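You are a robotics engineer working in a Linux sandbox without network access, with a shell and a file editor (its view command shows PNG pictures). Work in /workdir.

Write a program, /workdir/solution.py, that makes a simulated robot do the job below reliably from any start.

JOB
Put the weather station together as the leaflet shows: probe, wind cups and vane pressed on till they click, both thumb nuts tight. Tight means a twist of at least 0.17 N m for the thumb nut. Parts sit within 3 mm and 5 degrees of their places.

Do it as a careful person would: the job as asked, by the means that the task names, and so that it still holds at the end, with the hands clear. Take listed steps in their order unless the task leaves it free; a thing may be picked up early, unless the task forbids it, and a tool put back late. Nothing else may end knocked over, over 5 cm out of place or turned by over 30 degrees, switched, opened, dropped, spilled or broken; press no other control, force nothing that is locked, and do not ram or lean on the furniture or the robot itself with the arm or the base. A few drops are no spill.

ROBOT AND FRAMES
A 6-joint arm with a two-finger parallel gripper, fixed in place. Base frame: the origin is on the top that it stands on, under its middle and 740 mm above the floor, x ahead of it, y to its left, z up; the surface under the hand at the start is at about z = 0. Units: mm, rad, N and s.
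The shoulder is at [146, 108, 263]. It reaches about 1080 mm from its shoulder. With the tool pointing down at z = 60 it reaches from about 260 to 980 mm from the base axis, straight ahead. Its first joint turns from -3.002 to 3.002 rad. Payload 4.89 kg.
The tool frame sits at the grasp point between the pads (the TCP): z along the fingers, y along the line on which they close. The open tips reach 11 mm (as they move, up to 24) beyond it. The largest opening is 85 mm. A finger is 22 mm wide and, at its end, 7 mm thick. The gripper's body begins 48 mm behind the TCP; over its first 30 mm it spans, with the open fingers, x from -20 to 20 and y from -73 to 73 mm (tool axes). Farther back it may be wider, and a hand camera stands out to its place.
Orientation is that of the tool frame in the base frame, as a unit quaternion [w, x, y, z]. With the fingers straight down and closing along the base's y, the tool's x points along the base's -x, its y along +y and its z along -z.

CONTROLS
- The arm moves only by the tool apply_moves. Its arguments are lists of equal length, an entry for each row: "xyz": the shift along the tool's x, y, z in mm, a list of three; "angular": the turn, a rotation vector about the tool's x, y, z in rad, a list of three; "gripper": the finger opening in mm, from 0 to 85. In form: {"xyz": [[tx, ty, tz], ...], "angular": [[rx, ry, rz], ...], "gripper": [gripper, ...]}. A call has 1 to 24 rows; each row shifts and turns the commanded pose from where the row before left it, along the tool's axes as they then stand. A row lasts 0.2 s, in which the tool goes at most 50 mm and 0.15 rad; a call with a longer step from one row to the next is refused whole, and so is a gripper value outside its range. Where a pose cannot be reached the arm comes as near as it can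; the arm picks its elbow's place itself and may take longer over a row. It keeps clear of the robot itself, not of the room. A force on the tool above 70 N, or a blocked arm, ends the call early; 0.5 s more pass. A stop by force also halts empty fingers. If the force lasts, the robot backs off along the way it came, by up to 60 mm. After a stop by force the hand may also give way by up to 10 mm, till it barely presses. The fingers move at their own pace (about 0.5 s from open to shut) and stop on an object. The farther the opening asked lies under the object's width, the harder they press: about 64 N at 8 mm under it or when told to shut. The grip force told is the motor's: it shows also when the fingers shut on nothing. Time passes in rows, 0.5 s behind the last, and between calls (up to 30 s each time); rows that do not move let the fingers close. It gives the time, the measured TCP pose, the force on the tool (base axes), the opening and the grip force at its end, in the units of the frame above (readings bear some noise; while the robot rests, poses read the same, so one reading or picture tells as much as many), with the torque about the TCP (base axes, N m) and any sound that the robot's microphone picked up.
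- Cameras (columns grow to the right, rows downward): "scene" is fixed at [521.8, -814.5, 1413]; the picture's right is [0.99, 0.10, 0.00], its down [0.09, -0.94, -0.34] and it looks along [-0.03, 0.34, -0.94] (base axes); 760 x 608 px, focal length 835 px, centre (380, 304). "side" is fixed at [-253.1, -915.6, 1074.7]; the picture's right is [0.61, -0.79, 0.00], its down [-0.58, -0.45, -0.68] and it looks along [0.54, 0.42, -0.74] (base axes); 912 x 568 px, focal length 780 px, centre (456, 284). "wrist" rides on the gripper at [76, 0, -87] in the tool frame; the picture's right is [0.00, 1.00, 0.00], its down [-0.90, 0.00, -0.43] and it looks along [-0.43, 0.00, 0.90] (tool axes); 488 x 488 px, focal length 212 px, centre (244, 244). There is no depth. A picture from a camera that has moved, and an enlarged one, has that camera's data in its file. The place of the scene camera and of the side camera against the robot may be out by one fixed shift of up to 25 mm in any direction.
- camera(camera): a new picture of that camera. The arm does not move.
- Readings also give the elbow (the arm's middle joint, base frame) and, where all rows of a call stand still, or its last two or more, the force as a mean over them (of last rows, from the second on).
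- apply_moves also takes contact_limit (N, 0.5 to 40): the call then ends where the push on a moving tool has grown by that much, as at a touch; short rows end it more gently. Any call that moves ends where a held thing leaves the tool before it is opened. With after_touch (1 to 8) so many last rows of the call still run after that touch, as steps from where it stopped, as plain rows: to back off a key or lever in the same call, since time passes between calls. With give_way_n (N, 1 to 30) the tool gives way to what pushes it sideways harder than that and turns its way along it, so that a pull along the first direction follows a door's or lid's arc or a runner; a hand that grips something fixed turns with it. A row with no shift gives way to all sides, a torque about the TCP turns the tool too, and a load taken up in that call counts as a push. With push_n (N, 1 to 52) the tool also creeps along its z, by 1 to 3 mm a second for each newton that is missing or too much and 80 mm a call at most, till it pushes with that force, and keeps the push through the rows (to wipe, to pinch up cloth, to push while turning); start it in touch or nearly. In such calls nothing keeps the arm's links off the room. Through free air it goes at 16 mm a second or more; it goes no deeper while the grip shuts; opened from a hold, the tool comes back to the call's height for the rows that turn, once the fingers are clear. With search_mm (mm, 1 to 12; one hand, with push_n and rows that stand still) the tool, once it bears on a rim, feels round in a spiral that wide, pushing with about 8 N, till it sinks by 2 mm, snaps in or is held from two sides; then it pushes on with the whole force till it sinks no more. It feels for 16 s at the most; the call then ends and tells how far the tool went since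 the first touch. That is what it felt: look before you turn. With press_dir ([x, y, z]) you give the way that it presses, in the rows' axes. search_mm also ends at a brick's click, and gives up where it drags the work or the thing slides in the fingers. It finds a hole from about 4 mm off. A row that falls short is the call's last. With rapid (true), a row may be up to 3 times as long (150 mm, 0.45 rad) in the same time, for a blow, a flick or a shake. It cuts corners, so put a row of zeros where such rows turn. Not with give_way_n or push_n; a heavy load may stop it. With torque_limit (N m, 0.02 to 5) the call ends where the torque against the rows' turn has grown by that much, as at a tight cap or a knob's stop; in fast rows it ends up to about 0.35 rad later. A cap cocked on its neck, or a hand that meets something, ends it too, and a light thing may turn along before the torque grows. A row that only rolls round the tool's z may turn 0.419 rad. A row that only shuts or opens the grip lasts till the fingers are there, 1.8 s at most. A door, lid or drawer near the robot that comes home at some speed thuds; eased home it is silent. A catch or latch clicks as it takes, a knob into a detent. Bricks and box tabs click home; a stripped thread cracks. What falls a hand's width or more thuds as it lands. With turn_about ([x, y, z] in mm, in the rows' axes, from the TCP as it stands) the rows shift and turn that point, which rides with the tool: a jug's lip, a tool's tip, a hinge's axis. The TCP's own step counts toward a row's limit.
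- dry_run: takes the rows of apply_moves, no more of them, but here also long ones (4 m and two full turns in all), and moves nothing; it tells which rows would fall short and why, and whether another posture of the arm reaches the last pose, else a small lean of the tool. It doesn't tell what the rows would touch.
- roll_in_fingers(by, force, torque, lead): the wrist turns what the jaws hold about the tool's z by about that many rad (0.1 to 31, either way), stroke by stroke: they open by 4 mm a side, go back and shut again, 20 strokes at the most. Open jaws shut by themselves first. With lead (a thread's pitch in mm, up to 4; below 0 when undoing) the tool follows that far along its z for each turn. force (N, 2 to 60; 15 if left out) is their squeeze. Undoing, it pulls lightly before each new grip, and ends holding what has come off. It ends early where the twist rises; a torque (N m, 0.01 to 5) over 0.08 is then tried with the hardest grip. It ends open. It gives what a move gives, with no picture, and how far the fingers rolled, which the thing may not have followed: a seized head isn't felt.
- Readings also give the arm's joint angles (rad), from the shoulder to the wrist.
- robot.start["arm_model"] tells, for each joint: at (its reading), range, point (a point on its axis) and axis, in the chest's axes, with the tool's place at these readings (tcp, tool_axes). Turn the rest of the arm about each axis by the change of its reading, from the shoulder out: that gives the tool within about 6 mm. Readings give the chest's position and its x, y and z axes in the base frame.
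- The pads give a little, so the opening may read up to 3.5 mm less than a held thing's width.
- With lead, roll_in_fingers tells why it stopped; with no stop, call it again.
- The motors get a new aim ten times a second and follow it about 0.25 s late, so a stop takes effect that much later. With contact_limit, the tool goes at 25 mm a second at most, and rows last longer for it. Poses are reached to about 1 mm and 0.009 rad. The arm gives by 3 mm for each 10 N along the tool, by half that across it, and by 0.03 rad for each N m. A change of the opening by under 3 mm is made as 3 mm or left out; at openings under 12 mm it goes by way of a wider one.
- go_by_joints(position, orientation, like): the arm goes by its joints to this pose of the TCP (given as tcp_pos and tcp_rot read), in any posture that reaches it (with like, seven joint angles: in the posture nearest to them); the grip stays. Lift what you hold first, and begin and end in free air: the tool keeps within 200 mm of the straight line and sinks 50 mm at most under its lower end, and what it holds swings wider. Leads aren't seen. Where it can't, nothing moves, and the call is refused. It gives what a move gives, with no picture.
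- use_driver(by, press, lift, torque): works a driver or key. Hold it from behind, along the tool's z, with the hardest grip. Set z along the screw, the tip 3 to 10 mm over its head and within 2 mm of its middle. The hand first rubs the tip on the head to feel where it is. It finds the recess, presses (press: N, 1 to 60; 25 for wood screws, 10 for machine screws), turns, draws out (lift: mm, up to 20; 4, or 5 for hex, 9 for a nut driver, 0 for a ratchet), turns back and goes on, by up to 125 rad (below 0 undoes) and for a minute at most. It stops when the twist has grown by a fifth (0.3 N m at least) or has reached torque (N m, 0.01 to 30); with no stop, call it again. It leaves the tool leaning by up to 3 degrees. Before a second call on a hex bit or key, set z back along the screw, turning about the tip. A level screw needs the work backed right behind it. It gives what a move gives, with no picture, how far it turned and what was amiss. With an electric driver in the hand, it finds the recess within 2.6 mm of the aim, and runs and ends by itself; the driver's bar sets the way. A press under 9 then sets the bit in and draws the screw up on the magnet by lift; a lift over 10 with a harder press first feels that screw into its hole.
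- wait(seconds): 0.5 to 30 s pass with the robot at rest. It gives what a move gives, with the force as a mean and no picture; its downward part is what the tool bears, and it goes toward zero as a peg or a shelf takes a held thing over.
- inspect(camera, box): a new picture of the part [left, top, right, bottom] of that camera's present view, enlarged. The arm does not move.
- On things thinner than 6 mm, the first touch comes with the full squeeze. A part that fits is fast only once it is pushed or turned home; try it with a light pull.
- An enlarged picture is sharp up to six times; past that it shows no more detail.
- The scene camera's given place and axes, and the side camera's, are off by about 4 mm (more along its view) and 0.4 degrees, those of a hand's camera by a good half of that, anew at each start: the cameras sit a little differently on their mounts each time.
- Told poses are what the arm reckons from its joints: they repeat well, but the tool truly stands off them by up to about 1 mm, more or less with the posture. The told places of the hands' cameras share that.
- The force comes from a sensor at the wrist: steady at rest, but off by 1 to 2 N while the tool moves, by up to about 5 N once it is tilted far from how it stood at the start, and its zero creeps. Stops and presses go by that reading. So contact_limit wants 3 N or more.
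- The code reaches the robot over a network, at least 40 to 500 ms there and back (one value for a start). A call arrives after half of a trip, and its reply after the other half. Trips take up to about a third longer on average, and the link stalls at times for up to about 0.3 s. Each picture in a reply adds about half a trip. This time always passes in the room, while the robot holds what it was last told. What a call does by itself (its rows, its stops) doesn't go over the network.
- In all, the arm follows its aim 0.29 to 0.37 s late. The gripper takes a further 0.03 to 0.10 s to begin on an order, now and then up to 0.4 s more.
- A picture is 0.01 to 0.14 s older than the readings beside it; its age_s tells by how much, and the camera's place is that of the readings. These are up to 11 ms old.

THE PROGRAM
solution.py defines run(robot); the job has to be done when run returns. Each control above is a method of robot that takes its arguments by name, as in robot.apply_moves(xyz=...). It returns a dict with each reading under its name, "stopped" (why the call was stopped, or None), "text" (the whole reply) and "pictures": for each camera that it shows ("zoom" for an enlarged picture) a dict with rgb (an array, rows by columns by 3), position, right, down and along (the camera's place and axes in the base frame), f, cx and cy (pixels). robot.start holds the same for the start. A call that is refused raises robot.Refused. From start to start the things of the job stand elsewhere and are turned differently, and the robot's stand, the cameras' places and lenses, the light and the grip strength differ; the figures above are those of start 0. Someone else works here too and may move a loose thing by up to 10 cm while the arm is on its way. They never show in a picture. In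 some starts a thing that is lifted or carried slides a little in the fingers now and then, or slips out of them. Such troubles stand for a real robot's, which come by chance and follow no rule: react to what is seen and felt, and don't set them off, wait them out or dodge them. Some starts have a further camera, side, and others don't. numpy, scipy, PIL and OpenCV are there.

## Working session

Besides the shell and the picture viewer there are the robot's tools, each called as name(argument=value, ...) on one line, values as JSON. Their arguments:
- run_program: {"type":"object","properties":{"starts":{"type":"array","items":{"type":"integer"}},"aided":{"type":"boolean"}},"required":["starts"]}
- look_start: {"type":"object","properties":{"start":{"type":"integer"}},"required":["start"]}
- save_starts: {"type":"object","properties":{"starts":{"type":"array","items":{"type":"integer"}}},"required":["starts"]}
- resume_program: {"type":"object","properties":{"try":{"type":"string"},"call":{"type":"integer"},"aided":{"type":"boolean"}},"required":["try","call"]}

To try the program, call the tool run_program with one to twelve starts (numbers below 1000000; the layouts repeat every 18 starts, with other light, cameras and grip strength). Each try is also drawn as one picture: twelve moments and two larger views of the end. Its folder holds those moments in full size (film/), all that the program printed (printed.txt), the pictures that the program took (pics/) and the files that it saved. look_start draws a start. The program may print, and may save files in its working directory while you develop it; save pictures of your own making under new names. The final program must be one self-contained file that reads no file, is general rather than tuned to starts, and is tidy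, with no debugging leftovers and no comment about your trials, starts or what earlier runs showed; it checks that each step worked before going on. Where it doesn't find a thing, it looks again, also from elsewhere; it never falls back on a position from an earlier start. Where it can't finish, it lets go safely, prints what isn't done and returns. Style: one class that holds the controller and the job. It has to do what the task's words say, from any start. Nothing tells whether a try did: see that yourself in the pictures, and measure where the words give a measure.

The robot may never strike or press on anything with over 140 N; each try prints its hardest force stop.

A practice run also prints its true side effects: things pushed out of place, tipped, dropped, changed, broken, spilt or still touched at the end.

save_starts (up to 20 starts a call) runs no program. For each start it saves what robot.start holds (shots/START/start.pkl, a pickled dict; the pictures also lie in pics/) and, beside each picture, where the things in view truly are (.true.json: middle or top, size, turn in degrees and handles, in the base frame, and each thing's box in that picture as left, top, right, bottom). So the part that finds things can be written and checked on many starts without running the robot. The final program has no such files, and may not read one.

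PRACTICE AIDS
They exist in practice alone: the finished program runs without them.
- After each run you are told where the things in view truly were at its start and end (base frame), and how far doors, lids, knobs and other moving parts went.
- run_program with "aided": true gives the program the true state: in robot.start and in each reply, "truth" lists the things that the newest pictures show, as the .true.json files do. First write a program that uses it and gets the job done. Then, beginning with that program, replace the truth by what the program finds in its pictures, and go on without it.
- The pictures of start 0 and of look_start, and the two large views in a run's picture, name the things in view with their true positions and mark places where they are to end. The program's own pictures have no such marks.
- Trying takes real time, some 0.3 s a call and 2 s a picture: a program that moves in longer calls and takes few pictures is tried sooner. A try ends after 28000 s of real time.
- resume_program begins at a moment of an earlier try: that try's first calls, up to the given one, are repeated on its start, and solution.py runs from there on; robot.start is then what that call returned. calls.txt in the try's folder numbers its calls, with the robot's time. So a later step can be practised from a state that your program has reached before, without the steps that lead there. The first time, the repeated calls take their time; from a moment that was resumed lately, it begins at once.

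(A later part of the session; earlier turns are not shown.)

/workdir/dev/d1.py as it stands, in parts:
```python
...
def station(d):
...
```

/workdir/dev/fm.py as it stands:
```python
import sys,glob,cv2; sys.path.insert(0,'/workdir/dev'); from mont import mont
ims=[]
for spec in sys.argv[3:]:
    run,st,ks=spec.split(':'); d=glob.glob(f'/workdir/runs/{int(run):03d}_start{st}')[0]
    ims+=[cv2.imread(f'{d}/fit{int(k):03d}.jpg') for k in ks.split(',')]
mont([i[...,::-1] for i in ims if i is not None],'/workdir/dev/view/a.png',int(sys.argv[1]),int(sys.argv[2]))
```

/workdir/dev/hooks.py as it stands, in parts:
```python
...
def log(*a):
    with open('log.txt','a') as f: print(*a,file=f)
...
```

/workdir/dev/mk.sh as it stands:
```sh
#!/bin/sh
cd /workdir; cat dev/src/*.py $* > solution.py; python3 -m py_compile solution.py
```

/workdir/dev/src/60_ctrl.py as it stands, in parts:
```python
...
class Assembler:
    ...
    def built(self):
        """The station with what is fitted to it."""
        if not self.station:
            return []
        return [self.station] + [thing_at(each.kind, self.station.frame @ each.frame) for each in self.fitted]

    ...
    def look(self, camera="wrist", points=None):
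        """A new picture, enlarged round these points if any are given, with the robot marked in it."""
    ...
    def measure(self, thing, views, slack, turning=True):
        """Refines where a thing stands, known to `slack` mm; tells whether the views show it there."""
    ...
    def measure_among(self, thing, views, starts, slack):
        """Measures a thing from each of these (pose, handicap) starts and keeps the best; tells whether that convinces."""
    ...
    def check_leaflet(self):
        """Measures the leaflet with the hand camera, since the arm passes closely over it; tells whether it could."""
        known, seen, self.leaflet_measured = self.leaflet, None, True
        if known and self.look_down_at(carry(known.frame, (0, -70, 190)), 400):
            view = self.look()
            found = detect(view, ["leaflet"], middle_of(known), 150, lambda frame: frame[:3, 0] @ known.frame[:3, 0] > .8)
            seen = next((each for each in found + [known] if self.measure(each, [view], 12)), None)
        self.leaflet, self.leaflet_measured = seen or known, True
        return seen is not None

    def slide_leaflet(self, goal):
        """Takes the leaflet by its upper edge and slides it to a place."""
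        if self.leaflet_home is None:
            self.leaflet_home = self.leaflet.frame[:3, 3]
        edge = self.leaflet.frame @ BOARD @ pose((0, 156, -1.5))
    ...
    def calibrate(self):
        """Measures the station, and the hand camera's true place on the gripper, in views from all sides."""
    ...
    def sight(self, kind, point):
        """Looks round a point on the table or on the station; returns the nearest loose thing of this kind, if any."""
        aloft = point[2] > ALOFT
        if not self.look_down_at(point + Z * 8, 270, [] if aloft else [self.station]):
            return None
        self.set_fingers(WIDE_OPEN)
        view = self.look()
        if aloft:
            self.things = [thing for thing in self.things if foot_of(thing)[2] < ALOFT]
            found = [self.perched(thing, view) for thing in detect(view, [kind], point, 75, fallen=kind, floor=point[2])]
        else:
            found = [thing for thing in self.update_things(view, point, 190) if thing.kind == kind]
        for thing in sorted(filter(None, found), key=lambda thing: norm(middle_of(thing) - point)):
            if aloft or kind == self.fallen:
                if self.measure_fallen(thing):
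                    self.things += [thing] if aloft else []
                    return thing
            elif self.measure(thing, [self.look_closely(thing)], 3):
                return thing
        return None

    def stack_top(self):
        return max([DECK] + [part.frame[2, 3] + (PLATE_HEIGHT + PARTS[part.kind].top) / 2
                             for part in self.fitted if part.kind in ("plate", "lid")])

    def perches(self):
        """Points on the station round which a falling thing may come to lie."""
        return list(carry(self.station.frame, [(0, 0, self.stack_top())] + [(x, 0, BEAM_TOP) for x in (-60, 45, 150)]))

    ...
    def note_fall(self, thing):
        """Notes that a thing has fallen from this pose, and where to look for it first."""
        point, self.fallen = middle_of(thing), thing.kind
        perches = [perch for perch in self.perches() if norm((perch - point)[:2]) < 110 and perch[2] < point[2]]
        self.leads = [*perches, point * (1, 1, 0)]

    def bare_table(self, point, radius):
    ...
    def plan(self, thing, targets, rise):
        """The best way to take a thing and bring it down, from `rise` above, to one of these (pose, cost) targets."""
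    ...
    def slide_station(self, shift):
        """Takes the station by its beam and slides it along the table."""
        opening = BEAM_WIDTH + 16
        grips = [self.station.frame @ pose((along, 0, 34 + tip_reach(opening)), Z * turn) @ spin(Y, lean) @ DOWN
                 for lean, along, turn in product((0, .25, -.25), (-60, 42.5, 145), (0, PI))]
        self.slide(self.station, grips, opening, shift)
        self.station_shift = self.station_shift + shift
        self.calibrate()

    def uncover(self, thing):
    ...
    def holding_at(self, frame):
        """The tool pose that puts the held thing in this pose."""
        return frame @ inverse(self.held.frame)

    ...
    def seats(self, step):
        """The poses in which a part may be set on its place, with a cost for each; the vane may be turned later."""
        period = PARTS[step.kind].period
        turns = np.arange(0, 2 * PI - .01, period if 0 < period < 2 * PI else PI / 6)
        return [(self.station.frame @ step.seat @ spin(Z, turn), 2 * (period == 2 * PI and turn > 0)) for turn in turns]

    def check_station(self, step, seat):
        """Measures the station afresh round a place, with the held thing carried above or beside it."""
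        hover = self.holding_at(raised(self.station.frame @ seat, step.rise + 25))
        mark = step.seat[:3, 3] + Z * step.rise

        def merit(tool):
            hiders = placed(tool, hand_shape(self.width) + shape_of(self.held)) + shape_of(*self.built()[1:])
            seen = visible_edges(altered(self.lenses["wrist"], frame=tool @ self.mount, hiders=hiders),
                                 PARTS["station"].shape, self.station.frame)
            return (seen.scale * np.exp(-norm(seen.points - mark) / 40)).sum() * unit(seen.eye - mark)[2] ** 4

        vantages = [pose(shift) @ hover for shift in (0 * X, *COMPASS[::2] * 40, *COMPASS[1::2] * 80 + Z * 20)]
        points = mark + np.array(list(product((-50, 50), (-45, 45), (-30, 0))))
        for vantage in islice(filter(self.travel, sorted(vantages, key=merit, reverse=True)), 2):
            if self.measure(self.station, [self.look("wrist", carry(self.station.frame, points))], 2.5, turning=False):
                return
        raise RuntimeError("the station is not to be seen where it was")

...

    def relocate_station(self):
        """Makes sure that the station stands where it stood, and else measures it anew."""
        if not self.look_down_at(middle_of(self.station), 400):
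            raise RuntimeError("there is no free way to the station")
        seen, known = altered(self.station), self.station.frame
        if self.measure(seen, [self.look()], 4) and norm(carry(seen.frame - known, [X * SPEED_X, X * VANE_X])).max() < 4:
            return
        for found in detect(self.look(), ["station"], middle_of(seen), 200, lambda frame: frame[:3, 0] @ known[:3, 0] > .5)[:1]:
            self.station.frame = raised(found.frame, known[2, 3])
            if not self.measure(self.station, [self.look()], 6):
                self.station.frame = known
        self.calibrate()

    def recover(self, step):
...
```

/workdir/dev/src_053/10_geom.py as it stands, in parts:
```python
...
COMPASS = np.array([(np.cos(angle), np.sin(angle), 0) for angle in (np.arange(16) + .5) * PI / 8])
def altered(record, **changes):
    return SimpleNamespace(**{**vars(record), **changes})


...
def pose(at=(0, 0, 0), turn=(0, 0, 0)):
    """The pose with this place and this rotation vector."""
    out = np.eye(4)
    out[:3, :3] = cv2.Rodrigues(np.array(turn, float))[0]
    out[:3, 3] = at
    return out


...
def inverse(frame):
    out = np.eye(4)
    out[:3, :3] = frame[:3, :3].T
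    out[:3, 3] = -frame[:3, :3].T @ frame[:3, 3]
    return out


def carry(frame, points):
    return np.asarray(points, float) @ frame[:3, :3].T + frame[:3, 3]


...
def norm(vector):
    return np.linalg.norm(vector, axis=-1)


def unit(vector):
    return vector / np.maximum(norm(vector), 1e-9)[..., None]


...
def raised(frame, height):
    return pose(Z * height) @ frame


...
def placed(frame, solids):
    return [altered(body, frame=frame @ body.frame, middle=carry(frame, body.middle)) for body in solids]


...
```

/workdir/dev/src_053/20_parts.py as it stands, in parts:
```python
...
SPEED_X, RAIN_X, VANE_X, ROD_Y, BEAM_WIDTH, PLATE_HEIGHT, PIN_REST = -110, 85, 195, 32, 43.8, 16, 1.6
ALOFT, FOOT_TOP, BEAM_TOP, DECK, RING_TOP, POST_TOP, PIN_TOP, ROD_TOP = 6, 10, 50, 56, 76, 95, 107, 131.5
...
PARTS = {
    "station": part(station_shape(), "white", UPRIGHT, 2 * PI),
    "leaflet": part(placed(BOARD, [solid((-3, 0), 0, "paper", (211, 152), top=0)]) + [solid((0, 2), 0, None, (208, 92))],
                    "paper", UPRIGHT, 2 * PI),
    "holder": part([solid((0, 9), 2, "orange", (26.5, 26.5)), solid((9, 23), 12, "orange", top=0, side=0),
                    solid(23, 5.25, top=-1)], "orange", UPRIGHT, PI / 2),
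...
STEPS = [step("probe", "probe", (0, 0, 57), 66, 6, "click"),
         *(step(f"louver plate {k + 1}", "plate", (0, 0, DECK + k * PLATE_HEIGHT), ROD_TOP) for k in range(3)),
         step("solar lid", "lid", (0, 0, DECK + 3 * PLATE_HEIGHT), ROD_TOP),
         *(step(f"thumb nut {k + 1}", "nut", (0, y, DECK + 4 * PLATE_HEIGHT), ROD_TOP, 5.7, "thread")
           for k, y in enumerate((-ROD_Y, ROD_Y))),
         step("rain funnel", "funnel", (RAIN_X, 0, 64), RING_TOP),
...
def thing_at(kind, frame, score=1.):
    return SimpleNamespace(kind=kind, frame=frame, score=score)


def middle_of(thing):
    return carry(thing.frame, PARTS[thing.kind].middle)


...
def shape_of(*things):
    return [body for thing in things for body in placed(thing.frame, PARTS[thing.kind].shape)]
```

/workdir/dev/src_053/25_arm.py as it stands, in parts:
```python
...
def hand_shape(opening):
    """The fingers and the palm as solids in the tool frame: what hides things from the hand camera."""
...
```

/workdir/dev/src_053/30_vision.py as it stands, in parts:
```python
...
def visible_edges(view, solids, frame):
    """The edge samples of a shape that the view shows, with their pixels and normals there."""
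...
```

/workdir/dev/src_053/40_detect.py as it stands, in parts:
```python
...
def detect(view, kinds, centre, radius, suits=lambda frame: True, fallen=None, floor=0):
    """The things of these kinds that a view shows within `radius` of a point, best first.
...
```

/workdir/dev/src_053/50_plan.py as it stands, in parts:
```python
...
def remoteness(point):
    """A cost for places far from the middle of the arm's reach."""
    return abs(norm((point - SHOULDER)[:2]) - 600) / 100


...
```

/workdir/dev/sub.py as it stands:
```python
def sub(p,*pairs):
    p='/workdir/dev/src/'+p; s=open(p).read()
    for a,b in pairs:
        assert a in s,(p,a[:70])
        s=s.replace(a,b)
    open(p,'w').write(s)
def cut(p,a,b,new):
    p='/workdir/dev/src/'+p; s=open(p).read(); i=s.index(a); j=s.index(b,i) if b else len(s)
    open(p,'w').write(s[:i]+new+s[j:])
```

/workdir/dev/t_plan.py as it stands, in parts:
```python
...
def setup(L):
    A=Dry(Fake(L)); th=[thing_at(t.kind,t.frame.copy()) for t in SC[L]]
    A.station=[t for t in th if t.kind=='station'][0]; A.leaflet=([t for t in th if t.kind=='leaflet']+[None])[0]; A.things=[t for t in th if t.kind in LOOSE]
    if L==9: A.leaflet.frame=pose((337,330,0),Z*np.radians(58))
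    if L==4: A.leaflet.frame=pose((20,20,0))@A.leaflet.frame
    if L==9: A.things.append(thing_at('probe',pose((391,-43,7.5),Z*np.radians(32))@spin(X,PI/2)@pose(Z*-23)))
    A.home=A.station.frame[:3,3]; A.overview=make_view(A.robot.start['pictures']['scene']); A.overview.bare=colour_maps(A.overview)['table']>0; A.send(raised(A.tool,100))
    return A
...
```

View /workdir/runs/054_start217/film.png

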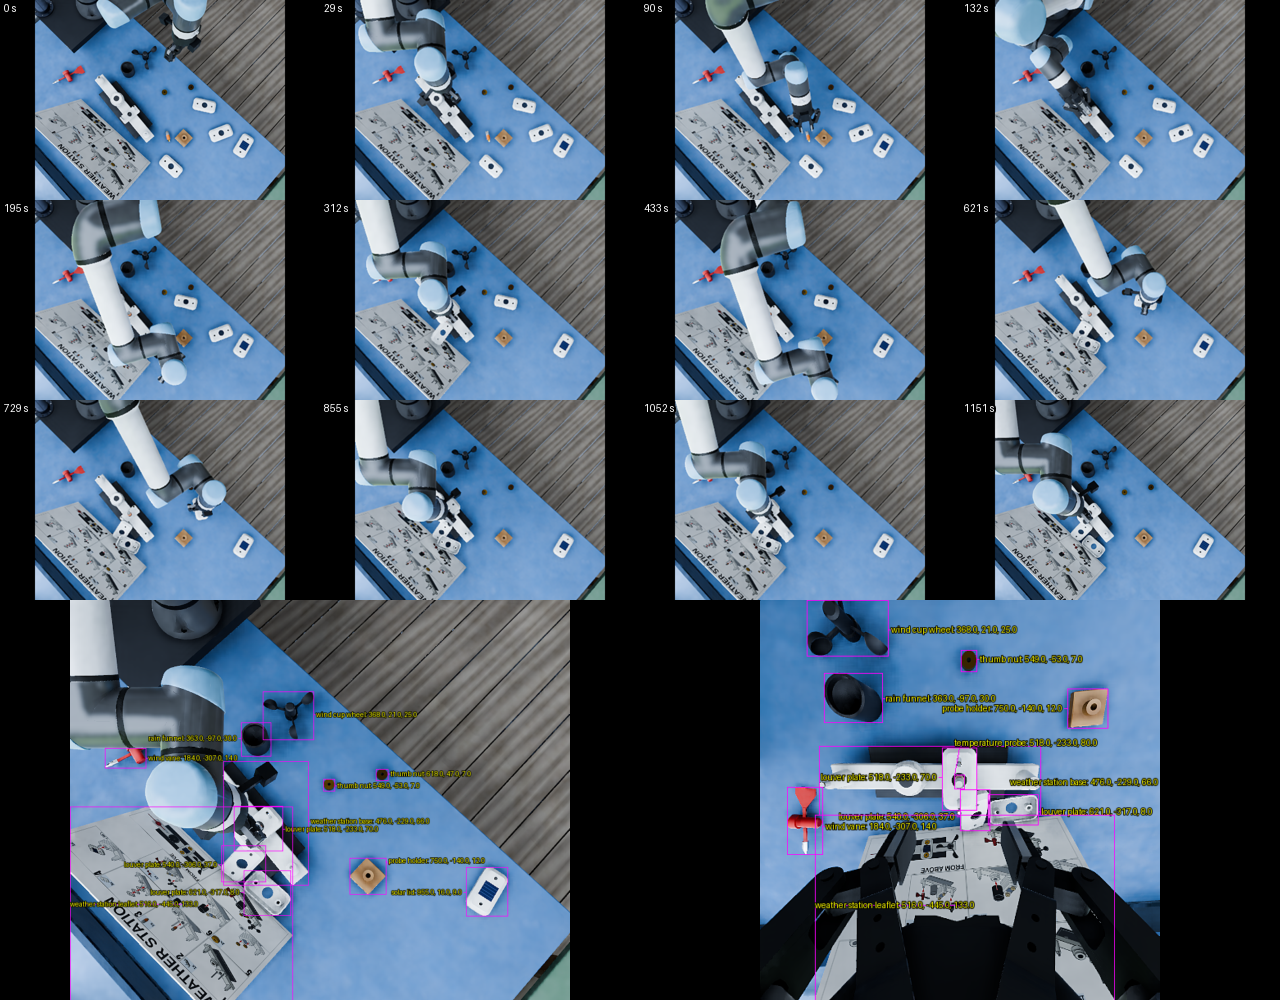

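```bash
cd /workdir; python3 - <<'E'
import glob,re,numpy as np,collections
D=collections.defaultdict(list); first=collections.Counter(); tot=collections.Counter()
for f in sorted(glob.glob('runs/0[3-5]*/log.txt')):
    L=open(f).read().split('\n')
    for i,l in enumerate(L):
        if l.startswith('>check_station'):
            k=l.split()[1:-1]; k=k[1] if k[0] in('louver','solar','thumb','rain','wind') else k[0]
            for x in L[i+1:i+3]:
                m=re.match(r'  fit\d+ measure (\S+) \[\s*(\S+)\s+(\S+)',x)
                if m: D[k].append((float(m[1]),float(m[2]),float(m[3]))); break
        if l.startswith('>set_on'):
            k=l.split()[1:-1]; k=k[1] if k[0] in('louver','solar','thumb','rain','wind') else k[0]
            n=0
            for x in L[i+1:]:
                if "'contact_limit': 7" in x: n+=1
                if x.startswith('  height'): tot[k]+=1; first[k]+= n<=1; break
                if x.startswith('!'): break
for k,v in D.items():
    v=np.array(v); d=np.hypot(v[:,1],v[:,2]); print(k,len(v),'score',np.percentile(v[:,0],[2,50]).round(2),'corr',np.percentile(d,[50,90,97,100]).round(2),'first',first[k],'/',tot[k])
E
python3 dev/sm.py 54 222 226 | cut -c1-900 | tail -22
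```

```text
probe 54 score [0.57 0.78] corr [0.3  0.49 0.67 0.83] first 41 / 47
plate 136 score [0.58 0.81] corr [0.26 0.51 0.66 1.33] first 117 / 121
lid 38 score [0.61 0.82] corr [0.29 0.46 0.78 0.89] first 38 / 38
nut 74 score [0.56 0.74] corr [0.29 0.47 0.56 0.69] first 70 / 72
funnel 33 score [0.6  0.85] corr [0.26 0.53 0.65 0.69] first 33 / 33
cups 33 score [0.53 0.7 ] corr [0.36 0.56 0.79 0.87] first 33 / 33
vane 43 score [0.22 0.67] corr [0.5  0.89 1.11 1.29] first 41 / 42
1#498: .68 .91 h.95 L0 | [it has slipped out of the fingers') tcp [ 468. -442. 76.] F [ 0.9 -0.5] RECOVER .72 f169 among 0.84 lean 0.0 f171 among 0.83 lean 0.0 .94 h.98 L0 | .66 h.92 h.37 H [-0.1 -0.3 -0.1] .79 seen [0.3 -31.8 125.7] -120.0 t74
2#547: f179 among 0.8 lean 0.0 f181 among 0.8 lean 0.0 .99 h.99 L12 |
   *DROP nut u 0.84 at [-58. -34. 174.] THUD [DROPPED') tcp [ 356. -554. 195.] F [ 1.2 -0.1 1.6]] RECOVER .72 SURVEY f186 among 0.3 lean 180.0 f188 among 0.28 lean 0.0 [no loose nut is to be seen') tcp [295. 26. 148.] F [ 0.7 -1. 2.3]] RECOVER .59 SURVEY [no loose nut is to be seen') tcp [290. 7. 153.] F [-0.2 -0.9 1.7]] RECOVER .70 SURVEY f192 among 0.33 lean 90.0 f194 among 0.29 lean 90.0 [no loose nut is to be seen') tcp [289. 46. 149.] F [ 0.9 -0.9 2.4]] RECOVER .61 SURVEY f197 among 0.31 lean 0.0 f199 among 0.29 lean 90.0 [no loose nut is to be seen') tcp [278. -8. 160.] F [ 0.8 -1.2 1.8]] TRUTH 
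== 054_start226
 fin.08 SURVEY fin.91 .72 CALIBRATE cal.73 reg.69 fin.91 station [567.1 129.7 0.7] 45.09  t80
probe#25: .85 leaflet [282.7 356.3] 55.3 .89 .96 h.99 L21 PUT_DOWN
   *DROP probe u 0.78 at [ 97. 120. 207.] THUD [DROPPED') tcp [556. 277. 232.] F [-0.2 -0.4 -0.3]] RECOVER .73 f15 among 0.93 lean 90.0 f17 among 0.93 lean 90.0 .92 h.95 L40 | .73 h.98 h.90 H [0.3 -0.1 6.9] SNAP f23 among 0.8 lean 2.5 seen [0. 0.3 57.1] 90.0 lean 2.5 [3] t114
1#88: .91 .99 h.95 L0 | .86 h.80 h.33 H [-0.1 0.4 0. ] .93 seen [0.1 0.2 56. ] 0.3 t42
2#117: .95 .99 h.97 L0 |
   *DROP plate u 0.91 at [-41. -86. 185.] THUD [DROPPED') tcp [599. 40. 200.] F [-0.5 -0.3 -0.5]] RECOVER .68 f36 among 0.23 lean 165.7 f38 among 0.08 lean 0.0 f40 among 0.37 lean 168.2 f42 among 0.37 lean 169.6 f44 among 0.14 lean 180.0 f46 among 0.15 lean 180.0 f48 among 0.89 lean 9.8 f50 among 0.89 lean 9.8 .92 h.89 L15 PUT_DOWN f54 among 0.87 lean 0.0 f56 among 0.87 lean 0.0 .96 h.98 L0 | .85 h.79 h.18 H [0.5 0.1 -0.2] .91 seen [0.5 -0.2 72. ] -0.0 t184
3#204: f64 among 0.91 lean 0.0 f66 among 0.9 lean 0.0 .99 h.86 L0 |
   *DROP plate u 0.75 at [-94. -99. 187.] THUD [DROPPED') tcp [571. -7. 202.] F [-0.1 -0.9 0. ]] RECOVER .64 f71 among 0.28 lean 180.0 f73 among 0.28 lean 180.0 f75 among 0.87 lean 0.0 f77 among 0.87 lean 0.0 .97 h.91 L6 | .65 h.65 h.42 H [0.5 -0.2 0. ] .88 seen [0.1 -0.7 88. ] -0.1 t105
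lid#262: .99 .94 h.93 L0 |
   *DROP lid u 0.75 at [-143. -103. 185.] THUD [DROPPED') tcp [539. -45. 200.] F [ 0.1 -0.6 -0.3]] RECOVER .62 f89 among 0.85 lean 0.0 f91 among 0.85 lean 0.0 .94 h.92 L0 | .91 h.82 h.31 H [-0.3 0.1 0.2] .93 seen [-0.1 -0.4 104. ] 0.1 t76
1#313: .64 .92 h.87 L0 |
   *DROP nut u 0.85 at [ -15. -120. 169.] THUD [DROPPED') tcp [641. 34. 190.] F [ 0.1 -0.2 -0.8]] RECOVER .64 f103 among 0.42 lean 90.0 f105 among 0.38 lean 90.0 f107 among 0.81 lean 0.0 f109 among 0.8 lean 0.0 .94 h.99 L0 | .91 h.98 h.97 H [0.2 0.2 -0.2] .76 seen [-0. -32. 125.7] -30.0 t92
2#370: f117 among 0.34 lean 180.0 f119 among 0.33 lean 180.0 SURVEY f121 among 0.32 lean 90.0 f123 among 0.31 lean 90.0 f125 among 0.61 lean 142.9 f127 among 0.51 lean 147.4 MAKE_WAY UNCOVER CALIBRATE cal.21 [the views of the station do not agree') tcp [539. 149. 217.] F [-0.3 -] RECOVER .36 .58 CALIBRATE cal.71 f139 among 0.72 lean 36.9 f141 among 0.7 lean 36.9 .62 h.52 h.61 h.53 h.58 h.51 h.50 h.54 h.63 h.54 h.58 h.35 h.42 h.41 h.64 h.60 h.48 h.23 h.14 h.41 L29 | THUD [it has slipped out of the fingers') tcp [582. 161. 193.] F [ 0. -0.6 -] RECOVER .70 SURVEY f164 among 0.86 lean 90.0 f166 among 0.86 lean 90.0 .94 h1 L53 | .77 h.97 h.16 H [0.1 0.3 0.2] .72 seen [0.1 32.2 125.7] 30.0 t311
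funnel#507: .92 .99 h.97 L0 | .89 h.89 h.36 H [-0.2 0.5 0.2] .96 seen [85.4 0.2 64. ] -120.0 t40
cups#536: .88 .79 h.82 L1 |
   *DROP wheel u 0.96 at [-79. -25. 158.] [DROPPED') tcp [512. 75. 187.] F [ 0.3 -0.2 0.1]] RECOVER .72 SURVEY f185 among 0.61 lean 7.8 f187 among 0.61 lean 7.8 .64 h.74 L3 | .71 h.79 h.59 H [-0. -0.1 1.5] f193 among 0.81 lean 0.0 seen [-110. -0.3 96.6] 0.1 fast False PRESS_HOME top 0.79 SNAP f194 among 0.81 lean 0.0 seen [-109.9 0.1 95. ] 0.1 t166
vane#620: .78 MAKE_WAY .83 leaflet [313.9 401.3] 55.2 .72 .80 [it has slipped out of the fingers') tcp [846. 525. 72.] F [ 0.9 -1.5 -] RECOVER .65 f201 among 0.74 lean 97.3 f203 among 0.74 lean 97.3 .80 h.69 L23 |
   *DROP vane u 0.77 at [246. 55. 168.] THUD [DROPPED') tcp [668. 360. 192.] F [ 0.2 0.1 -1.6]] RECOVER .46 f208 among 0.82 lean 97.3 f210 among 0.82 lean 97.3 .64 h.56 L40 | .08 .43 h.61 h.36 H [0.1 0.5 2.6] f217 among 0.79 lean 0.0 seen [195.2 0.6 96.6] -0.3 fast False PRESS_HOME top 1.09 SNAP f218 among 0.78 lean 0.0 seen [194.9 0.6 95. ] -0.2 t215 .86 leaflet [313.8 401.1] 55.2 .83 leaflet [283.1 356.9] 55.2 TRUTH 
```

```bash
cd /workdir; cat > /tmp/t3.py <<'E'
exec(open('/workdir/dev/t_plan.py').read().split("if __name__")[0])
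np.set_printoptions(suppress=True,precision=2,linewidth=200)
for L in (1,3,6):
    A=setup(L)
    side=np.sign(carry(inverse(A.station.frame),A.leaflet.frame[:3,3])[1]); print('L',L,'leaflet at',carry(inverse(A.station.frame),A.leaflet.frame[:3,3]).round())
    for k,st in enumerate(STEPS):
        c=[t for t in A.things if t.kind==st.kind]
        t=min(c,key=lambda t:remoteness(middle_of(t)))
        p=A.plan(t,A.seats(st),st.rise)
        A.things=[o for o in A.things if o is not t]
        if p and k in (0,1,3,5,7,8,9):
            A.held=thing_at(t.kind,inverse(p.grasp)); A.opening=A.width=PARTS[t.kind].width
            hover=A.holding_at(raised(p.target,st.rise+25)); mark=st.seat[:3,3]+Z*st.rise; s0=t.frame@p.grasp
            def merit(tool,fall):
                hiders = placed(tool, hand_shape(A.width) + shape_of(A.held)) + shape_of(*A.built()[1:])
                seen = visible_edges(altered(A.lenses["wrist"], frame=tool @ A.mount, hiders=hiders), PARTS["station"].shape, A.station.frame)
                return (seen.scale * np.exp(-norm(seen.points - mark) / fall)).sum() * unit(seen.eye - mark)[2] ** 4
            sh=[0*X,*COMPASS[::2]*40,*COMPASS[1::2]*80+Z*20]; V=[pose(s)@hover for s in sh]
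            m=np.array([merit(v,40) for v in V]); d=np.array([norm((s0-v)[:2,3])+norm((v-hover)[:2,3])-norm((s0-hover)[:2,3]) for v in V])
            loc=lambda i:(A.station.frame[:3,:3].T@sh[i])[:2].round()
            b=m.argmax(); w=(m*np.exp(-d/60)).argmax()
            print('  ',st.kind,'cam',(A.station.frame[:3,:3].T@hover[:3,0]).round(1),'from',carry(inverse(A.station.frame),s0[:3,3])[:2].round(),'best',loc(b),round(m[b],1),'zero',round(m[0]/m[b],2),'way',loc(w),round(m[w]/m[b],2),'detour',d[b].round(),d[w].round())
            A.held=None
        A.fitted.append(thing_at(st.kind,st.seat))
E
python3 /tmp/t3.py; sed -n 1,113p dev/src/30_vision.py
```

```text
L 1 leaflet at [-14. 188.   0.]
   probe cam [-0.6  0.   0.8] from [-165.  -69.] best [19. 35.] 97.9 zero 0.91 way [0. 0.] 0.91 detour 72.0 0.0
   plate cam [-0. -1. -0.] from [-175. -277.] best [ 9. 80.] 101.6 zero 0.11 way [-35.  19.] 0.41 detour 153.0 40.0
   plate cam [-0. -1. -0.] from [-312. -249.] best [ 9. 80.] 83.0 zero 0.1 way [-35.  19.] 0.41 detour 140.0 26.0
   nut cam [-0. -1. -0.] from [ -75. -287.] best [ 9. 80.] 88.1 zero 0.59 way [0. 0.] 0.59 detour 159.0 0.0
   funnel cam [ 0.7 -0.7 -0. ] from [ 167. -122.] best [-35.  19.] 70.9 zero 0.25 way [-38. -11.] 0.73 detour 76.0 57.0
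   wheel cam [ 0.7 -0.7 -0. ] from [ 171. -226.] best [-50.  62.] 118.7 zero 0.19 way [19. 35.] 0.7 detour 158.0 49.0
   vane cam [ 0.   0.7 -0.7] from [298. 105.] best [ -9. -80.] 98.3 zero 0.12 way [ 11. -38.] 0.34 detour 146.0 61.0
L 3 leaflet at [-147.  201.    0.]
   plate cam [-0.  1. -0.] from [-120. -247.] best [ 19. -78.] 100.7 zero 0.11 way [-42. -68.] 0.88 detour 24.0 0.0
   plate cam [-0.   1.   0.3] from [-281. -190.] best [-42. -68.] 51.7 zero 0.24 way [-42. -68.] 1.0 detour 10.0 10.0
   nut cam [ 0.  1. -0.] from [ 107. -176.] best [ -6. -40.] 86.2 zero 0.64 way [ 24. -32.] 0.89 detour 15.0 0.0
   funnel cam [-1.   0.3 -0. ] from [ 321. -107.] best [ 68. -42.] 67.0 zero 0.17 way [ 68. -42.] 1.0 detour 1.0 1.0
   wheel cam [-1.   0.   0.1] from [374.  77.] best [40. -6.] 122.8 zero 0.19 way [40. -6.] 1.0 detour 2.0 2.0
   vane cam [-0.2 -0.2 -1. ] from [233. 314.] best [78. 19.] 6.0 zero 0.02 way [78. 19.] 1.0 detour 58.0 58.0
L 6 leaflet at [103. 348.   0.]
   probe cam [ 0.8  0.1 -0.6] from [-269.  -52.] best [-78.  18.] 123.3 zero 0.1 way [-78.  18.] 1.0 detour 9.0 9.0
   plate cam [ 0.  1. -0.] from [-47. 151.] best [-18. -78.] 100.5 zero 0.11 way [-23. -32.] 0.56 detour 152.0 67.0
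   nut cam [ 0.6 -0.6 -0.4] from [  5. -91.] best [-42.  68.] 83.4 zero 0.2 way [0. 0.] 0.2 detour 155.0 0.0
   funnel cam [ 0.9 -0.5 -0. ] from [ 86. 153.] best [-32.  23.] 68.4 zero 0.26 way [-6. 39.] 0.85 detour 21.0 1.0
   wheel cam [ 1. -0. -0.] from [319. -49.] best [-78.  18.] 114.5 zero 0.16 way [  6. -39.] 0.59 detour 160.0 31.0
   vane cam [-0.2  0.7 -0.7] from [440. -24.] best [ 42. -68.] 92.6 zero 0.13 way [ 42. -68.] 1.0 detour 36.0 36.0


# ---------------------------------------------------------------- pictures and edges

def make_view(picture, fix=np.eye(4)):
    """A picture with its camera; `fix` is the camera's true pose in its told frame."""
    told = pose(picture["position"], Rotation.from_matrix(
        np.array([picture["right"], picture["down"], picture["along"]]).T).as_rotvec())
    return SimpleNamespace(rgb=np.ascontiguousarray(picture["rgb"][..., :3]), told=told, frame=told @ fix,
                           f=picture["f"], centre=np.array([picture["cx"], picture["cy"]]) - .5,
                           shown=np.ones(picture["rgb"].shape[:2], np.float32), hiders=[], slopes={})


def project(view, points, frame=None):
    local = carry(inverse(view.frame if frame is None else frame), points)
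    return view.centre + view.f * local[..., :2] / np.maximum(local[..., 2:], 1)


def back_project(view, pixels, height):
    """Where the rays through these pixels meet the level plane at this height."""
    flat = (np.asarray(pixels, float) - view.centre) / view.f
    rays = np.concatenate([flat, np.ones(flat.shape[:-1] + (1,))], -1) @ view.frame[:3, :3].T
    return view.frame[:3, 3] + rays * (height - view.frame[2, 3]) / np.minimum(rays[..., 2:], -1e-3)


def in_picture(view, pixels, border=2):
    return ((pixels >= border) & (pixels < np.array(view.rgb.shape[1::-1]) - border - 1)).all(-1)


def edge_strength(view, pixels, normals, tones, blur):
    """The step of colour across the normals at these pixels (rows: edges, columns: trial places)."""
    if blur not in view.slopes:
        image = cv2.GaussianBlur(np.sqrt(view.rgb.astype(np.float32) + 6) * 16, (0, 0), blur)
        view.slopes[blur] = [cv2.Sobel(image, cv2.CV_32F, dx, 1 - dx, ksize=1) * 1.25 * blur for dx in (1, 0)]
    maps = pixels.astype(np.float32)
    normals = normals.astype(np.float32)
    step = sum(cv2.remap(slope, maps, None, cv2.INTER_LINEAR) * normals[..., i, None]
               for i, slope in enumerate(view.slopes[blur]))
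    signed = np.maximum(-tones[:, None] * step.mean(-1), 0)
    return np.where(tones[:, None] == 0, np.sqrt((step ** 2).mean(-1)), signed)


def visible_edges(view, solids, frame):
    """The edge samples of a shape that the view shows, with their pixels and normals there."""
    eye = carry(inverse(frame), view.frame[:3, 3])
    rows = edges_of(solids, eye)
    index = np.flatnonzero(in_picture(view, project(view, carry(frame, rows[:, :3])), 4))
    index = index[in_sight(rows[index, :3], eye, solids)]
    index = index[in_sight(carry(frame, rows[index, :3]), view.frame[:3, 3], view.hiders, 1.)]
    rows = rows[index]
    pixels, ahead, outward = (project(view, carry(frame, rows[:, :3] + .2 * shift))
                              for shift in (0, rows[:, 3:6], rows[:, 6:9]))
    normals = unit((ahead - pixels)[:, ::-1] * (1, -1))
    normals *= np.where((normals * (outward - pixels)).sum(1) < 0, -1, 1)[:, None]
    scale = view.f / norm(rows[:, :3] - eye)
    return SimpleNamespace(points=rows[:, :3], tones=rows[:, 9], pixels=pixels, normals=normals, scale=scale,
                           index=index, eye=eye)


def match_edges(view, solids, frame, reach):
    """Moves each visible edge sample to the best colour step within `reach` mm across it."""
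    seen = visible_edges(view, solids, frame)
    seen.weight = np.zeros(len(seen.points))
    if len(seen.points):
        span = max(3, int(reach * np.median(seen.scale) + 1.5))
        offsets = np.arange(-span, span + 1.)
        trial = seen.pixels[:, None] + seen.normals[:, None] * offsets[:, None]
        step = edge_strength(view, trial, seen.normals[:, None], seen.tones, 1.2)
        peak = (step[:, 1:-1] >= step[:, :-2]) & (step[:, 1:-1] > step[:, 2:])
        merit = peak * np.sqrt(step[:, 1:-1]) * np.exp(-.6 * (offsets[1:-1] / span) ** 2)
        best, row = merit.argmax(1) + 1, np.arange(len(step))
        left, middle, right = step[row, best - 1], step[row, best], step[row, best + 1]
        shift = offsets[best] + np.clip(.5 * (left - right) / np.minimum(left - 2 * middle + right, -1e-6), -1, 1)
        seen.pixels = seen.pixels + seen.normals * shift[:, None]
        seen.weight = peak[row, best - 1] * np.clip((middle - 3) / 22, 0, 1)
    return seen


def fit_edges(views, solids, locate, spread, slack):
    """Fits parameters, zero at first and good to `spread`, to the edges in the views.

    locate(parameters, view) gives the poses of the shape and of the camera; at first the edges lie within
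    `slack` mm of their places. Returns the parameters and the share of the edges that were found in place.
    """
    spread = np.array(spread, float)
    guess, share = np.zeros(len(spread)), 0.
    for reach in np.geomspace(1.3 * slack, .5, 4 + int(np.log2(slack))):
        matches = []
        for view in views:
            frame, camera = locate(guess * spread, view)
            matches.append(match_edges(altered(view, frame=camera), solids, frame, reach))
        weight = np.concatenate([seen.weight for seen in matches])
        if (weight > 0).sum() < 12:
            return guess * spread, 0.

        def misses(values):
            out = []
            for each, seen in zip(views, matches):
                shape, camera = locate(values * spread, each)
                off = project(each, carry(shape, seen.points), camera) - seen.pixels
                out.append((off * seen.normals).sum(1) / seen.scale)
            return np.concatenate(out)

        miss, grain = misses(guess), 1 / np.concatenate([seen.scale for seen in matches])
        slope = np.array([misses(guess + 1e-3 * way) - miss for way in np.eye(len(guess))]).T * 1e3
        step = np.zeros(len(guess))
        for width in reach * np.array([1, .6, .4, .3, .25, .25]):
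            trust = weight / (1 + ((miss + slope @ step) / np.maximum(width, grain / 2)) ** 2) ** 2 / .3 ** 2
            matrix = slope.T @ (trust[:, None] * slope) + np.eye(len(guess))
            step = -np.linalg.solve(matrix, slope.T @ (trust * miss) + guess)
        guess = guess + step
        share = np.mean((weight > .1) & (np.abs(miss + slope @ step) < np.maximum(.3, grain)))
    return guess * spread, share
```

```bash
cd /workdir; python3 dev/fm.py 3 420 054:222:186,188,192 054:226:125,127,141; grep -n "TRUTH" runs/054_start222/log.txt; sed -n 1,200p dev/src/40_detect.py
```

```text
403:TRUTH [('probe', 1), ('nut', 180), ('vane', 97)]


# ---------------------------------------------------------------- finding things by colour and outline

def blank_out(view, spheres, solids):
    """Marks the pixels that these balls and solids cover as showing nothing of use."""
    for ball, pixel in zip(spheres, project(view, spheres[:, :3])):
        depth = (ball[:3] - view.frame[:3, 3]) @ view.frame[:3, 2]
        if depth > ball[3]:
            cv2.circle(view.shown, tuple(pixel.astype(int)), int(ball[3] * view.f / depth), 0, -1)
    for body in solids:
        points = corners(body)
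        depths = carry(inverse(view.frame), points)[:, 2:] - 30
        ahead = depths[:, 0] > 0
        if ahead.any():
            shares = depths[ahead, None] / (depths[ahead, None] - depths[~ahead])
            cuts = points[ahead, None] + shares * (points[~ahead] - points[ahead, None])
            pixels = project(view, np.vstack([points[ahead], cuts.reshape(-1, 3)]))
            cv2.fillConvexPoly(view.shown, cv2.convexHull(pixels.astype(np.int32)), 0)


def colour_maps(view):
    """Which pixels have each of the parts' colours, judged against the blue table round them."""
    image = cv2.GaussianBlur(view.rgb.astype(np.float32), (0, 0), .6) + 6
    red, green, blue = cv2.split(image)
    warmth, hue = (red - blue) / (red + blue), (green - blue) / np.maximum(red - blue, 1)
    bare = (warmth < -.16) & (blue > green) & (view.shown > 0)
    if bare.mean() < .01:
        bare = warmth <= np.percentile(warmth, 5)
    bare &= blue > .6 * np.percentile(blue[bare], 60)
    usual = np.median(image[bare], 0)
    for _ in range(3):
        weight = bare.astype(np.float32)
        table = ((cv2.blur(image * weight[..., None], (81, 81)) + .02 * usual)
                 / (cv2.blur(weight, (81, 81))[..., None] + .02))
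        redder, greener, light = cv2.split(image / table)
        tint = np.log(redder / light)
        bare = (tint < .14) & (warmth < -.08) & (light > .65) & (view.shown > 0)
    grey = (warmth > -.22) & (warmth < .07) & (tint > .17)
    white = grey & (greener > 1.15)
    black = (light < .52) & (warmth < .1) & (red < .42 * table[..., 2])
    maps = {"shown": view.shown > 0, "table": (tint < .2) & (warmth < -.08) & ~black, "black": black, "white": white,
            "collar": white, "dark": ~white & (light < .9), "bore": ~white & (light < .7),
            "paper": grey & (red > .42 * table[..., 2]),
            "steel": (warmth < .1) & (tint > .15), "cell": ~white & (warmth < -.08),
            "red": (warmth > .12) & (hue < .17), "orange": (warmth > .06) & (hue > .17) & (hue < .62),
            "brass": (warmth > .045) & (hue > .55) & (hue < 1.6)}
    return {name: mask * view.shown for name, mask in maps.items()}


def overhead(view, maps, centre, radius, pixel):
    """The colour maps as a camera at the same place would see them looking straight down."""
    eye = view.frame[:3, 3]
    size = int(2 * radius / pixel)
    top = SimpleNamespace(frame=pose(eye, X * PI), f=eye[2] / pixel, pixel=pixel,
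                          centre=size / 2 + (eye[:2] - centre[:2]) * (1, -1) / pixel)
    ground = back_project(top, np.stack(np.meshgrid(np.arange(size), np.arange(size)), -1), 0)
    source = project(view, ground).astype(np.float32)
    blur = max(.3, .4 * pixel * view.f / norm(eye - centre))
    top.maps = {name: cv2.remap(cv2.GaussianBlur(mask, (0, 0), blur), source, None, cv2.INTER_LINEAR)
                for name, mask in maps.items()}
    return top


def template(top, kind, frame):
    """The regions of each colour that a part covers, and the table round it; with their upper left pixel."""
    shape = PARTS[kind].shape
    hulls = carry(frame, PARTS[kind].hulls)
    outlines = project(top, hulls)
    ring = int(np.clip(PARTS[kind].radius / 7, 7, 30) / top.pixel)
    low = np.floor(outlines.min((0, 1))).astype(int) - ring - 2
    high = np.ceil(outlines.max((0, 1))).astype(int) + ring + 3
    names = sorted({body.colour for body in shape if body.colour})
    canvas = np.zeros(np.minimum(high - low, 400)[::-1], np.uint8)
    for k in np.argsort(hulls[..., 2].max(1).round(1), kind="stable"):
        label = 2 + names.index(shape[k].colour) if shape[k].colour else 1
        cv2.fillConvexPoly(canvas, cv2.convexHull(((outlines[k] - low) * 16).astype(np.int32)), label, shift=4)
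    away = cv2.distanceTransform((canvas == 0).astype(np.uint8), cv2.DIST_L2, 3)
    regions = {name: canvas == 2 + k for k, name in enumerate(names)}
    regions["table"] = (away > 0) & (away <= ring)
    return {name: mask.astype(np.float32) for name, mask in regions.items() if mask.any()}, low


def slide_template(top, kind, frame, reach):
    """The best score of a part shifted by up to `reach` mm on the table, and its pose there."""
    regions, low = template(top, kind, frame)
    colour, span = PARTS[kind].colour, int(reach / top.pixel) + 1
    if colour not in regions or "table" not in regions:
        return 0., frame
    size = tuple(int(n) + 2 * span for n in regions["table"].shape[::-1])

    def share(name, region):
        window = cv2.warpAffine(top.maps[name], np.c_[np.eye(2), span - low], size)
        return np.clip(cv2.matchTemplate(window, region, cv2.TM_CCORR) / region.sum(), 0, 1)

    ring = regions.pop("table")
    shown = np.maximum(share("shown", ring), .5)
    score = np.minimum(share("table", ring) / shown / .6, 1) * np.maximum(1 - share(colour, ring) / shown, 0) ** 1.5
    for name, region in regions.items():
        shown = share("shown", region)
        agrees = share(name, region) / np.maximum(shown, .6)
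        score = score * (agrees * (.85 + .15 * shown) if name == colour else .3 + .7 * agrees)
    row, column = np.unravel_index(score.argmax(), score.shape)
    shift = np.array([column - span, span - row, 0]) * top.pixel
    return score[row, column], pose(shift * (1 - carry(frame, PARTS[kind].middle)[2] / top.frame[2, 3])) @ frame


def seeds(top, kind, count, least_shown):
    """Places where the part's colour is dense and there is table round it, as far as that is shown."""
    model = PARTS[kind]
    size = int(model.radius / top.pixel) | 1
    lure = cv2.GaussianBlur(top.maps[model.colour], (0, 0), size / 2.5)
    table, shown = (cv2.blur(top.maps[name], (3 * size, 3 * size)) for name in ("table", "shown"))
    lure *= (table / np.maximum(shown, least_shown)) ** (1 if kind == "leaflet" else 3)
    for _ in range(count):
        _, best, _, spot = cv2.minMaxLoc(lure)
        if best < .012:
            return
        yield back_project(top, spot, carry(model.rests[0], model.middle)[2])
        cv2.circle(lure, spot, size, 0, -1)


def best_pose(top, kind, rests, spot, suits):
    """The score and pose of the best way in which a part can lie near this spot."""
    model = PARTS[kind]

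    def turned(frame, angle):
        pivot = pose(carry(frame, model.middle))
        return pivot @ spin(Z, angle) @ inverse(pivot) @ frame

    def best_of(frames, reach):
        return max((slide_template(top, kind, frame, reach) for frame in frames if suits(frame)),
                   key=lambda result: result[0], default=(0, None))

    frames = []
    for rest in rests:
        start = pose(spot * (1, 1, 0)) @ centred(model, rest)
        period = model.period if abs(rest[2, 2]) > .99 else 2 * PI
        frames += [turned(start, angle) for angle in np.arange(0, max(period, .1), PI / 12)]
    score, frame = best_of(frames, .6 * model.radius)
    for step in (.09, .03):
        if score > .2 and len(frames) > 1:
            score, frame = best_of([turned(frame, k * step) for k in range(-2, 3)], 2 * step * model.radius)
    return score, frame


def outline(view, thing):
    """The pixels that a thing covers in a view."""
    mask = np.zeros(view.shown.shape, np.uint8)
    for body, points in zip(PARTS[thing.kind].shape, project(view, carry(thing.frame, PARTS[thing.kind].hulls))):
        if body.colour:
            cv2.fillConvexPoly(mask, cv2.convexHull(points.round().astype(np.int32)), 1)
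    return mask > 0


def detect(view, kinds, centre, radius, suits=lambda frame: True, fallen=None, floor=0):
    """The things of these kinds that a view shows within `radius` of a point, best first.

    They stand at the height `floor`; above the table, any other colour counts as their ground.
    """
    maps, tops, found, kept = colour_maps(view), {}, [], []
    view = altered(view, frame=raised(view.frame, -floor))
    if floor > ALOFT:
        maps["table"] = maps["shown"] - maps[PARTS[fallen].colour]
    for kind in kinds:
        pixel = {"leaflet": 8, "station": 4}.get(kind, 2.5 if PARTS[kind].radius > 40 else 1.5)
        if pixel not in tops:
            tops[pixel] = overhead(view, maps, centre, radius + 50 * pixel, pixel)
        rests = PARTS[kind].rests + PARTS[kind].falls * (kind == fallen)
        for spot in seeds(tops[pixel], kind, 14 if kind in ("probe", fallen) else 9, .2 if kind == fallen else 1):
            if norm((spot - centre)[:2]) < radius + PARTS[kind].radius:
                score, frame = best_pose(tops[pixel], kind, rests, spot, suits)
                if .25 < score < .6:
                    again = best_pose(tops[pixel], kind, rests, carry(frame, PARTS[kind].middle), suits)
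                    score, frame = again if again[0] > score + .1 else (score, frame)
                if score > .38:
                    found.append(thing_at(kind, frame, score))
    claimed = np.zeros(view.shown.shape, bool)
    for thing in sorted(found, key=lambda thing: -thing.score):
        mask = outline(view, thing)
        if (mask & claimed).sum() < .15 * mask.sum():
            claimed |= mask
            kept.append(thing)
    return [altered(thing, frame=raised(thing.frame, floor)) for thing in kept if norm((middle_of(thing) - centre)[:2]) < radius]
```

View /workdir/dev/view/a.png

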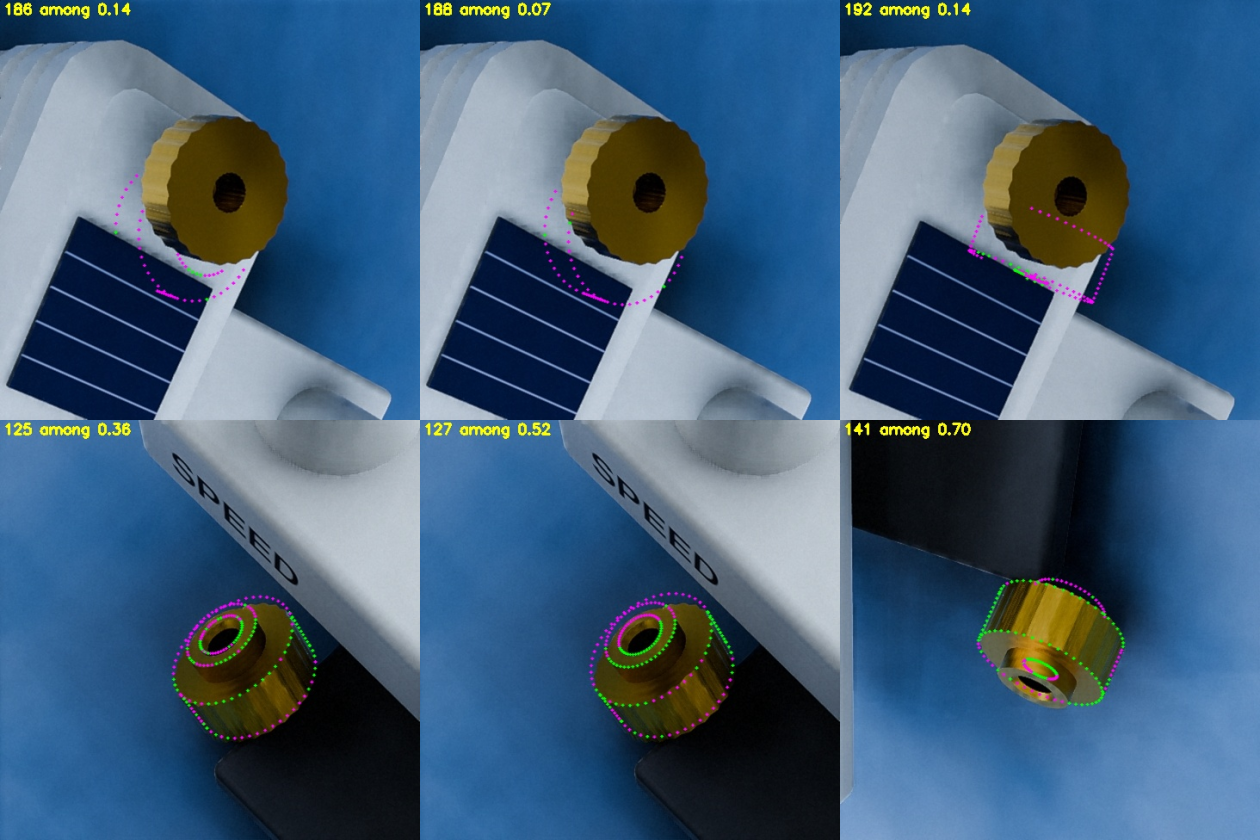

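```bash
cd /workdir; python3 - <<'E'
exec(open('/workdir/dev/sub.py').read())
sub('60_ctrl.py',
('''[] if aloft else [self.station]):''','''self.built() if point[2] < BEAM_TOP / 2 else []):'''),
('''        return list(carry(self.station.frame, [(0, 0, self.stack_top())] + [(x, 0, BEAM_TOP) for x in (-60, 45, 150)]))''',
'''        on_beam, on_foot = [(x, 0, BEAM_TOP) for x in (-60, 45, 150)], [(0, y, FOOT_TOP) for y in (-44, 44)]
        return list(carry(self.station.frame, [(0, 0, self.stack_top()), *on_beam, *on_foot]))'''),
('''        perches = [perch for perch in self.perches() if norm((perch - point)[:2]) < 110 and perch[2] < point[2]]
''','''        perches = [perch for perch in self.perches()
                   if norm((perch - point)[:2]) < 110 and BEAM_TOP / 2 < perch[2] < point[2]]
'''),
('''        """Measures the station afresh round a place, with the held thing carried above or beside it."""''',
'''        """Measures the station afresh round a place, from where the held thing passes on its way there."""'''),
('''            return (seen.scale * np.exp(-norm(seen.points - mark) / 40)).sum() * unit(seen.eye - mark)[2] ** 4
''','''            detour = norm((tool - self.tool)[:2, 3]) + norm((hover - tool)[:2, 3])
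            weights = seen.scale * np.exp(-norm(seen.points - mark) / 40 - detour / 80)
            return weights.sum() * unit(seen.eye - mark)[2] ** 4
'''),
('''        self.station_shift = self.station_shift + shift
        self.calibrate()
''','''        self.station_shift = self.station_shift + shift
        self.relocate_station(slid=True)
'''),
('''    def relocate_station(self):
        """Makes sure that the station stands where it stood, and else measures it anew."""
''','''    def relocate_station(self, slid=False):
        """Measures the station anew if it has been slid or does not stand where it stood."""
'''),
('''        if self.measure(seen, [self.look()], 4) and norm(carry(seen.frame - known, [X * SPEED_X, X * VANE_X])).max() < 4:
            return
        for found in detect(self.look(), ["station"], middle_of(seen), 200, lambda frame: frame[:3, 0] @ known[:3, 0] > .5)[:1]:
            self.station.frame = raised(found.frame, known[2, 3])
            if not self.measure(self.station, [self.look()], 6):
                self.station.frame = known
        self.calibrate()
''','''        view = self.look()
        self.measure(seen, [view], 4)
        if not slid and seen.score > .5 and norm(carry(seen.frame - known, [X * SPEED_X, X * VANE_X])).max() < 4:
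            return
        found = detect(view, ["station"], middle_of(seen), 200, lambda frame: frame[:3, 0] @ known[:3, 0] > .5)
        starts = [seen.frame, *(raised(each.frame, known[2, 3]) for each in found[:1])]
        if not self.measure_among(self.station, [view], [(start, 0) for start in starts], 6):
            self.station.frame = known
        self.calibrate()
'''))
E
grep -h -A1 "^>recover" runs/05[0-4]*/log.txt | grep "measure" | awk '{print $3}' | sort | uniq -c | head -20; grep -n "def measure(" -A6 dev/src/60_ctrl.py
```

```text
      1 0.35
      1 0.36
      1 0.40
      1 0.46
      1 0.47
      1 0.48
      1 0.51
      1 0.55
      3 0.58
      3 0.59
      4 0.60
      6 0.61
      2 0.62
      8 0.63
      3 0.64
      6 0.65
      5 0.66
      5 0.67
     10 0.68
      4 0.69
186:    def measure(self, thing, views, slack, turning=True):
187-        """Refines where a thing stands, known to `slack` mm; tells whether the views show it there."""
188-        others = [each for each in self.built() + self.things if apart(each.frame, thing.frame) > .01]
189-        others = shape_of(*others, *([self.held_thing()] if self.held else []))
190-        model, pivot, start = PARTS[thing.kind], pose(middle_of(thing)), thing.frame
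191-        spread = (slack, slack, FIXED, FIXED, FIXED)
192-        if thing.kind == "vane" and lean_of(start) > 1:
```

```bash
cd /workdir; python3 - <<'E'
exec(open('/workdir/dev/sub.py').read())
sub('60_ctrl.py',
('''        view = self.look()
        self.measure(seen, [view], 4)
        if not slid and seen.score > .5 and norm(carry(seen.frame - known, [X * SPEED_X, X * VANE_X])).max() < 4:
            return
''','''        view, posts = self.look(), [X * SPEED_X, X * VANE_X]
        if self.measure(seen, [view], 4) and not slid and norm(carry(seen.frame - known, posts)).max() < 4:
            return
'''))
E
dev/mk.sh dev/hooks.py dev/e6.py
```

```text
(no output)
```

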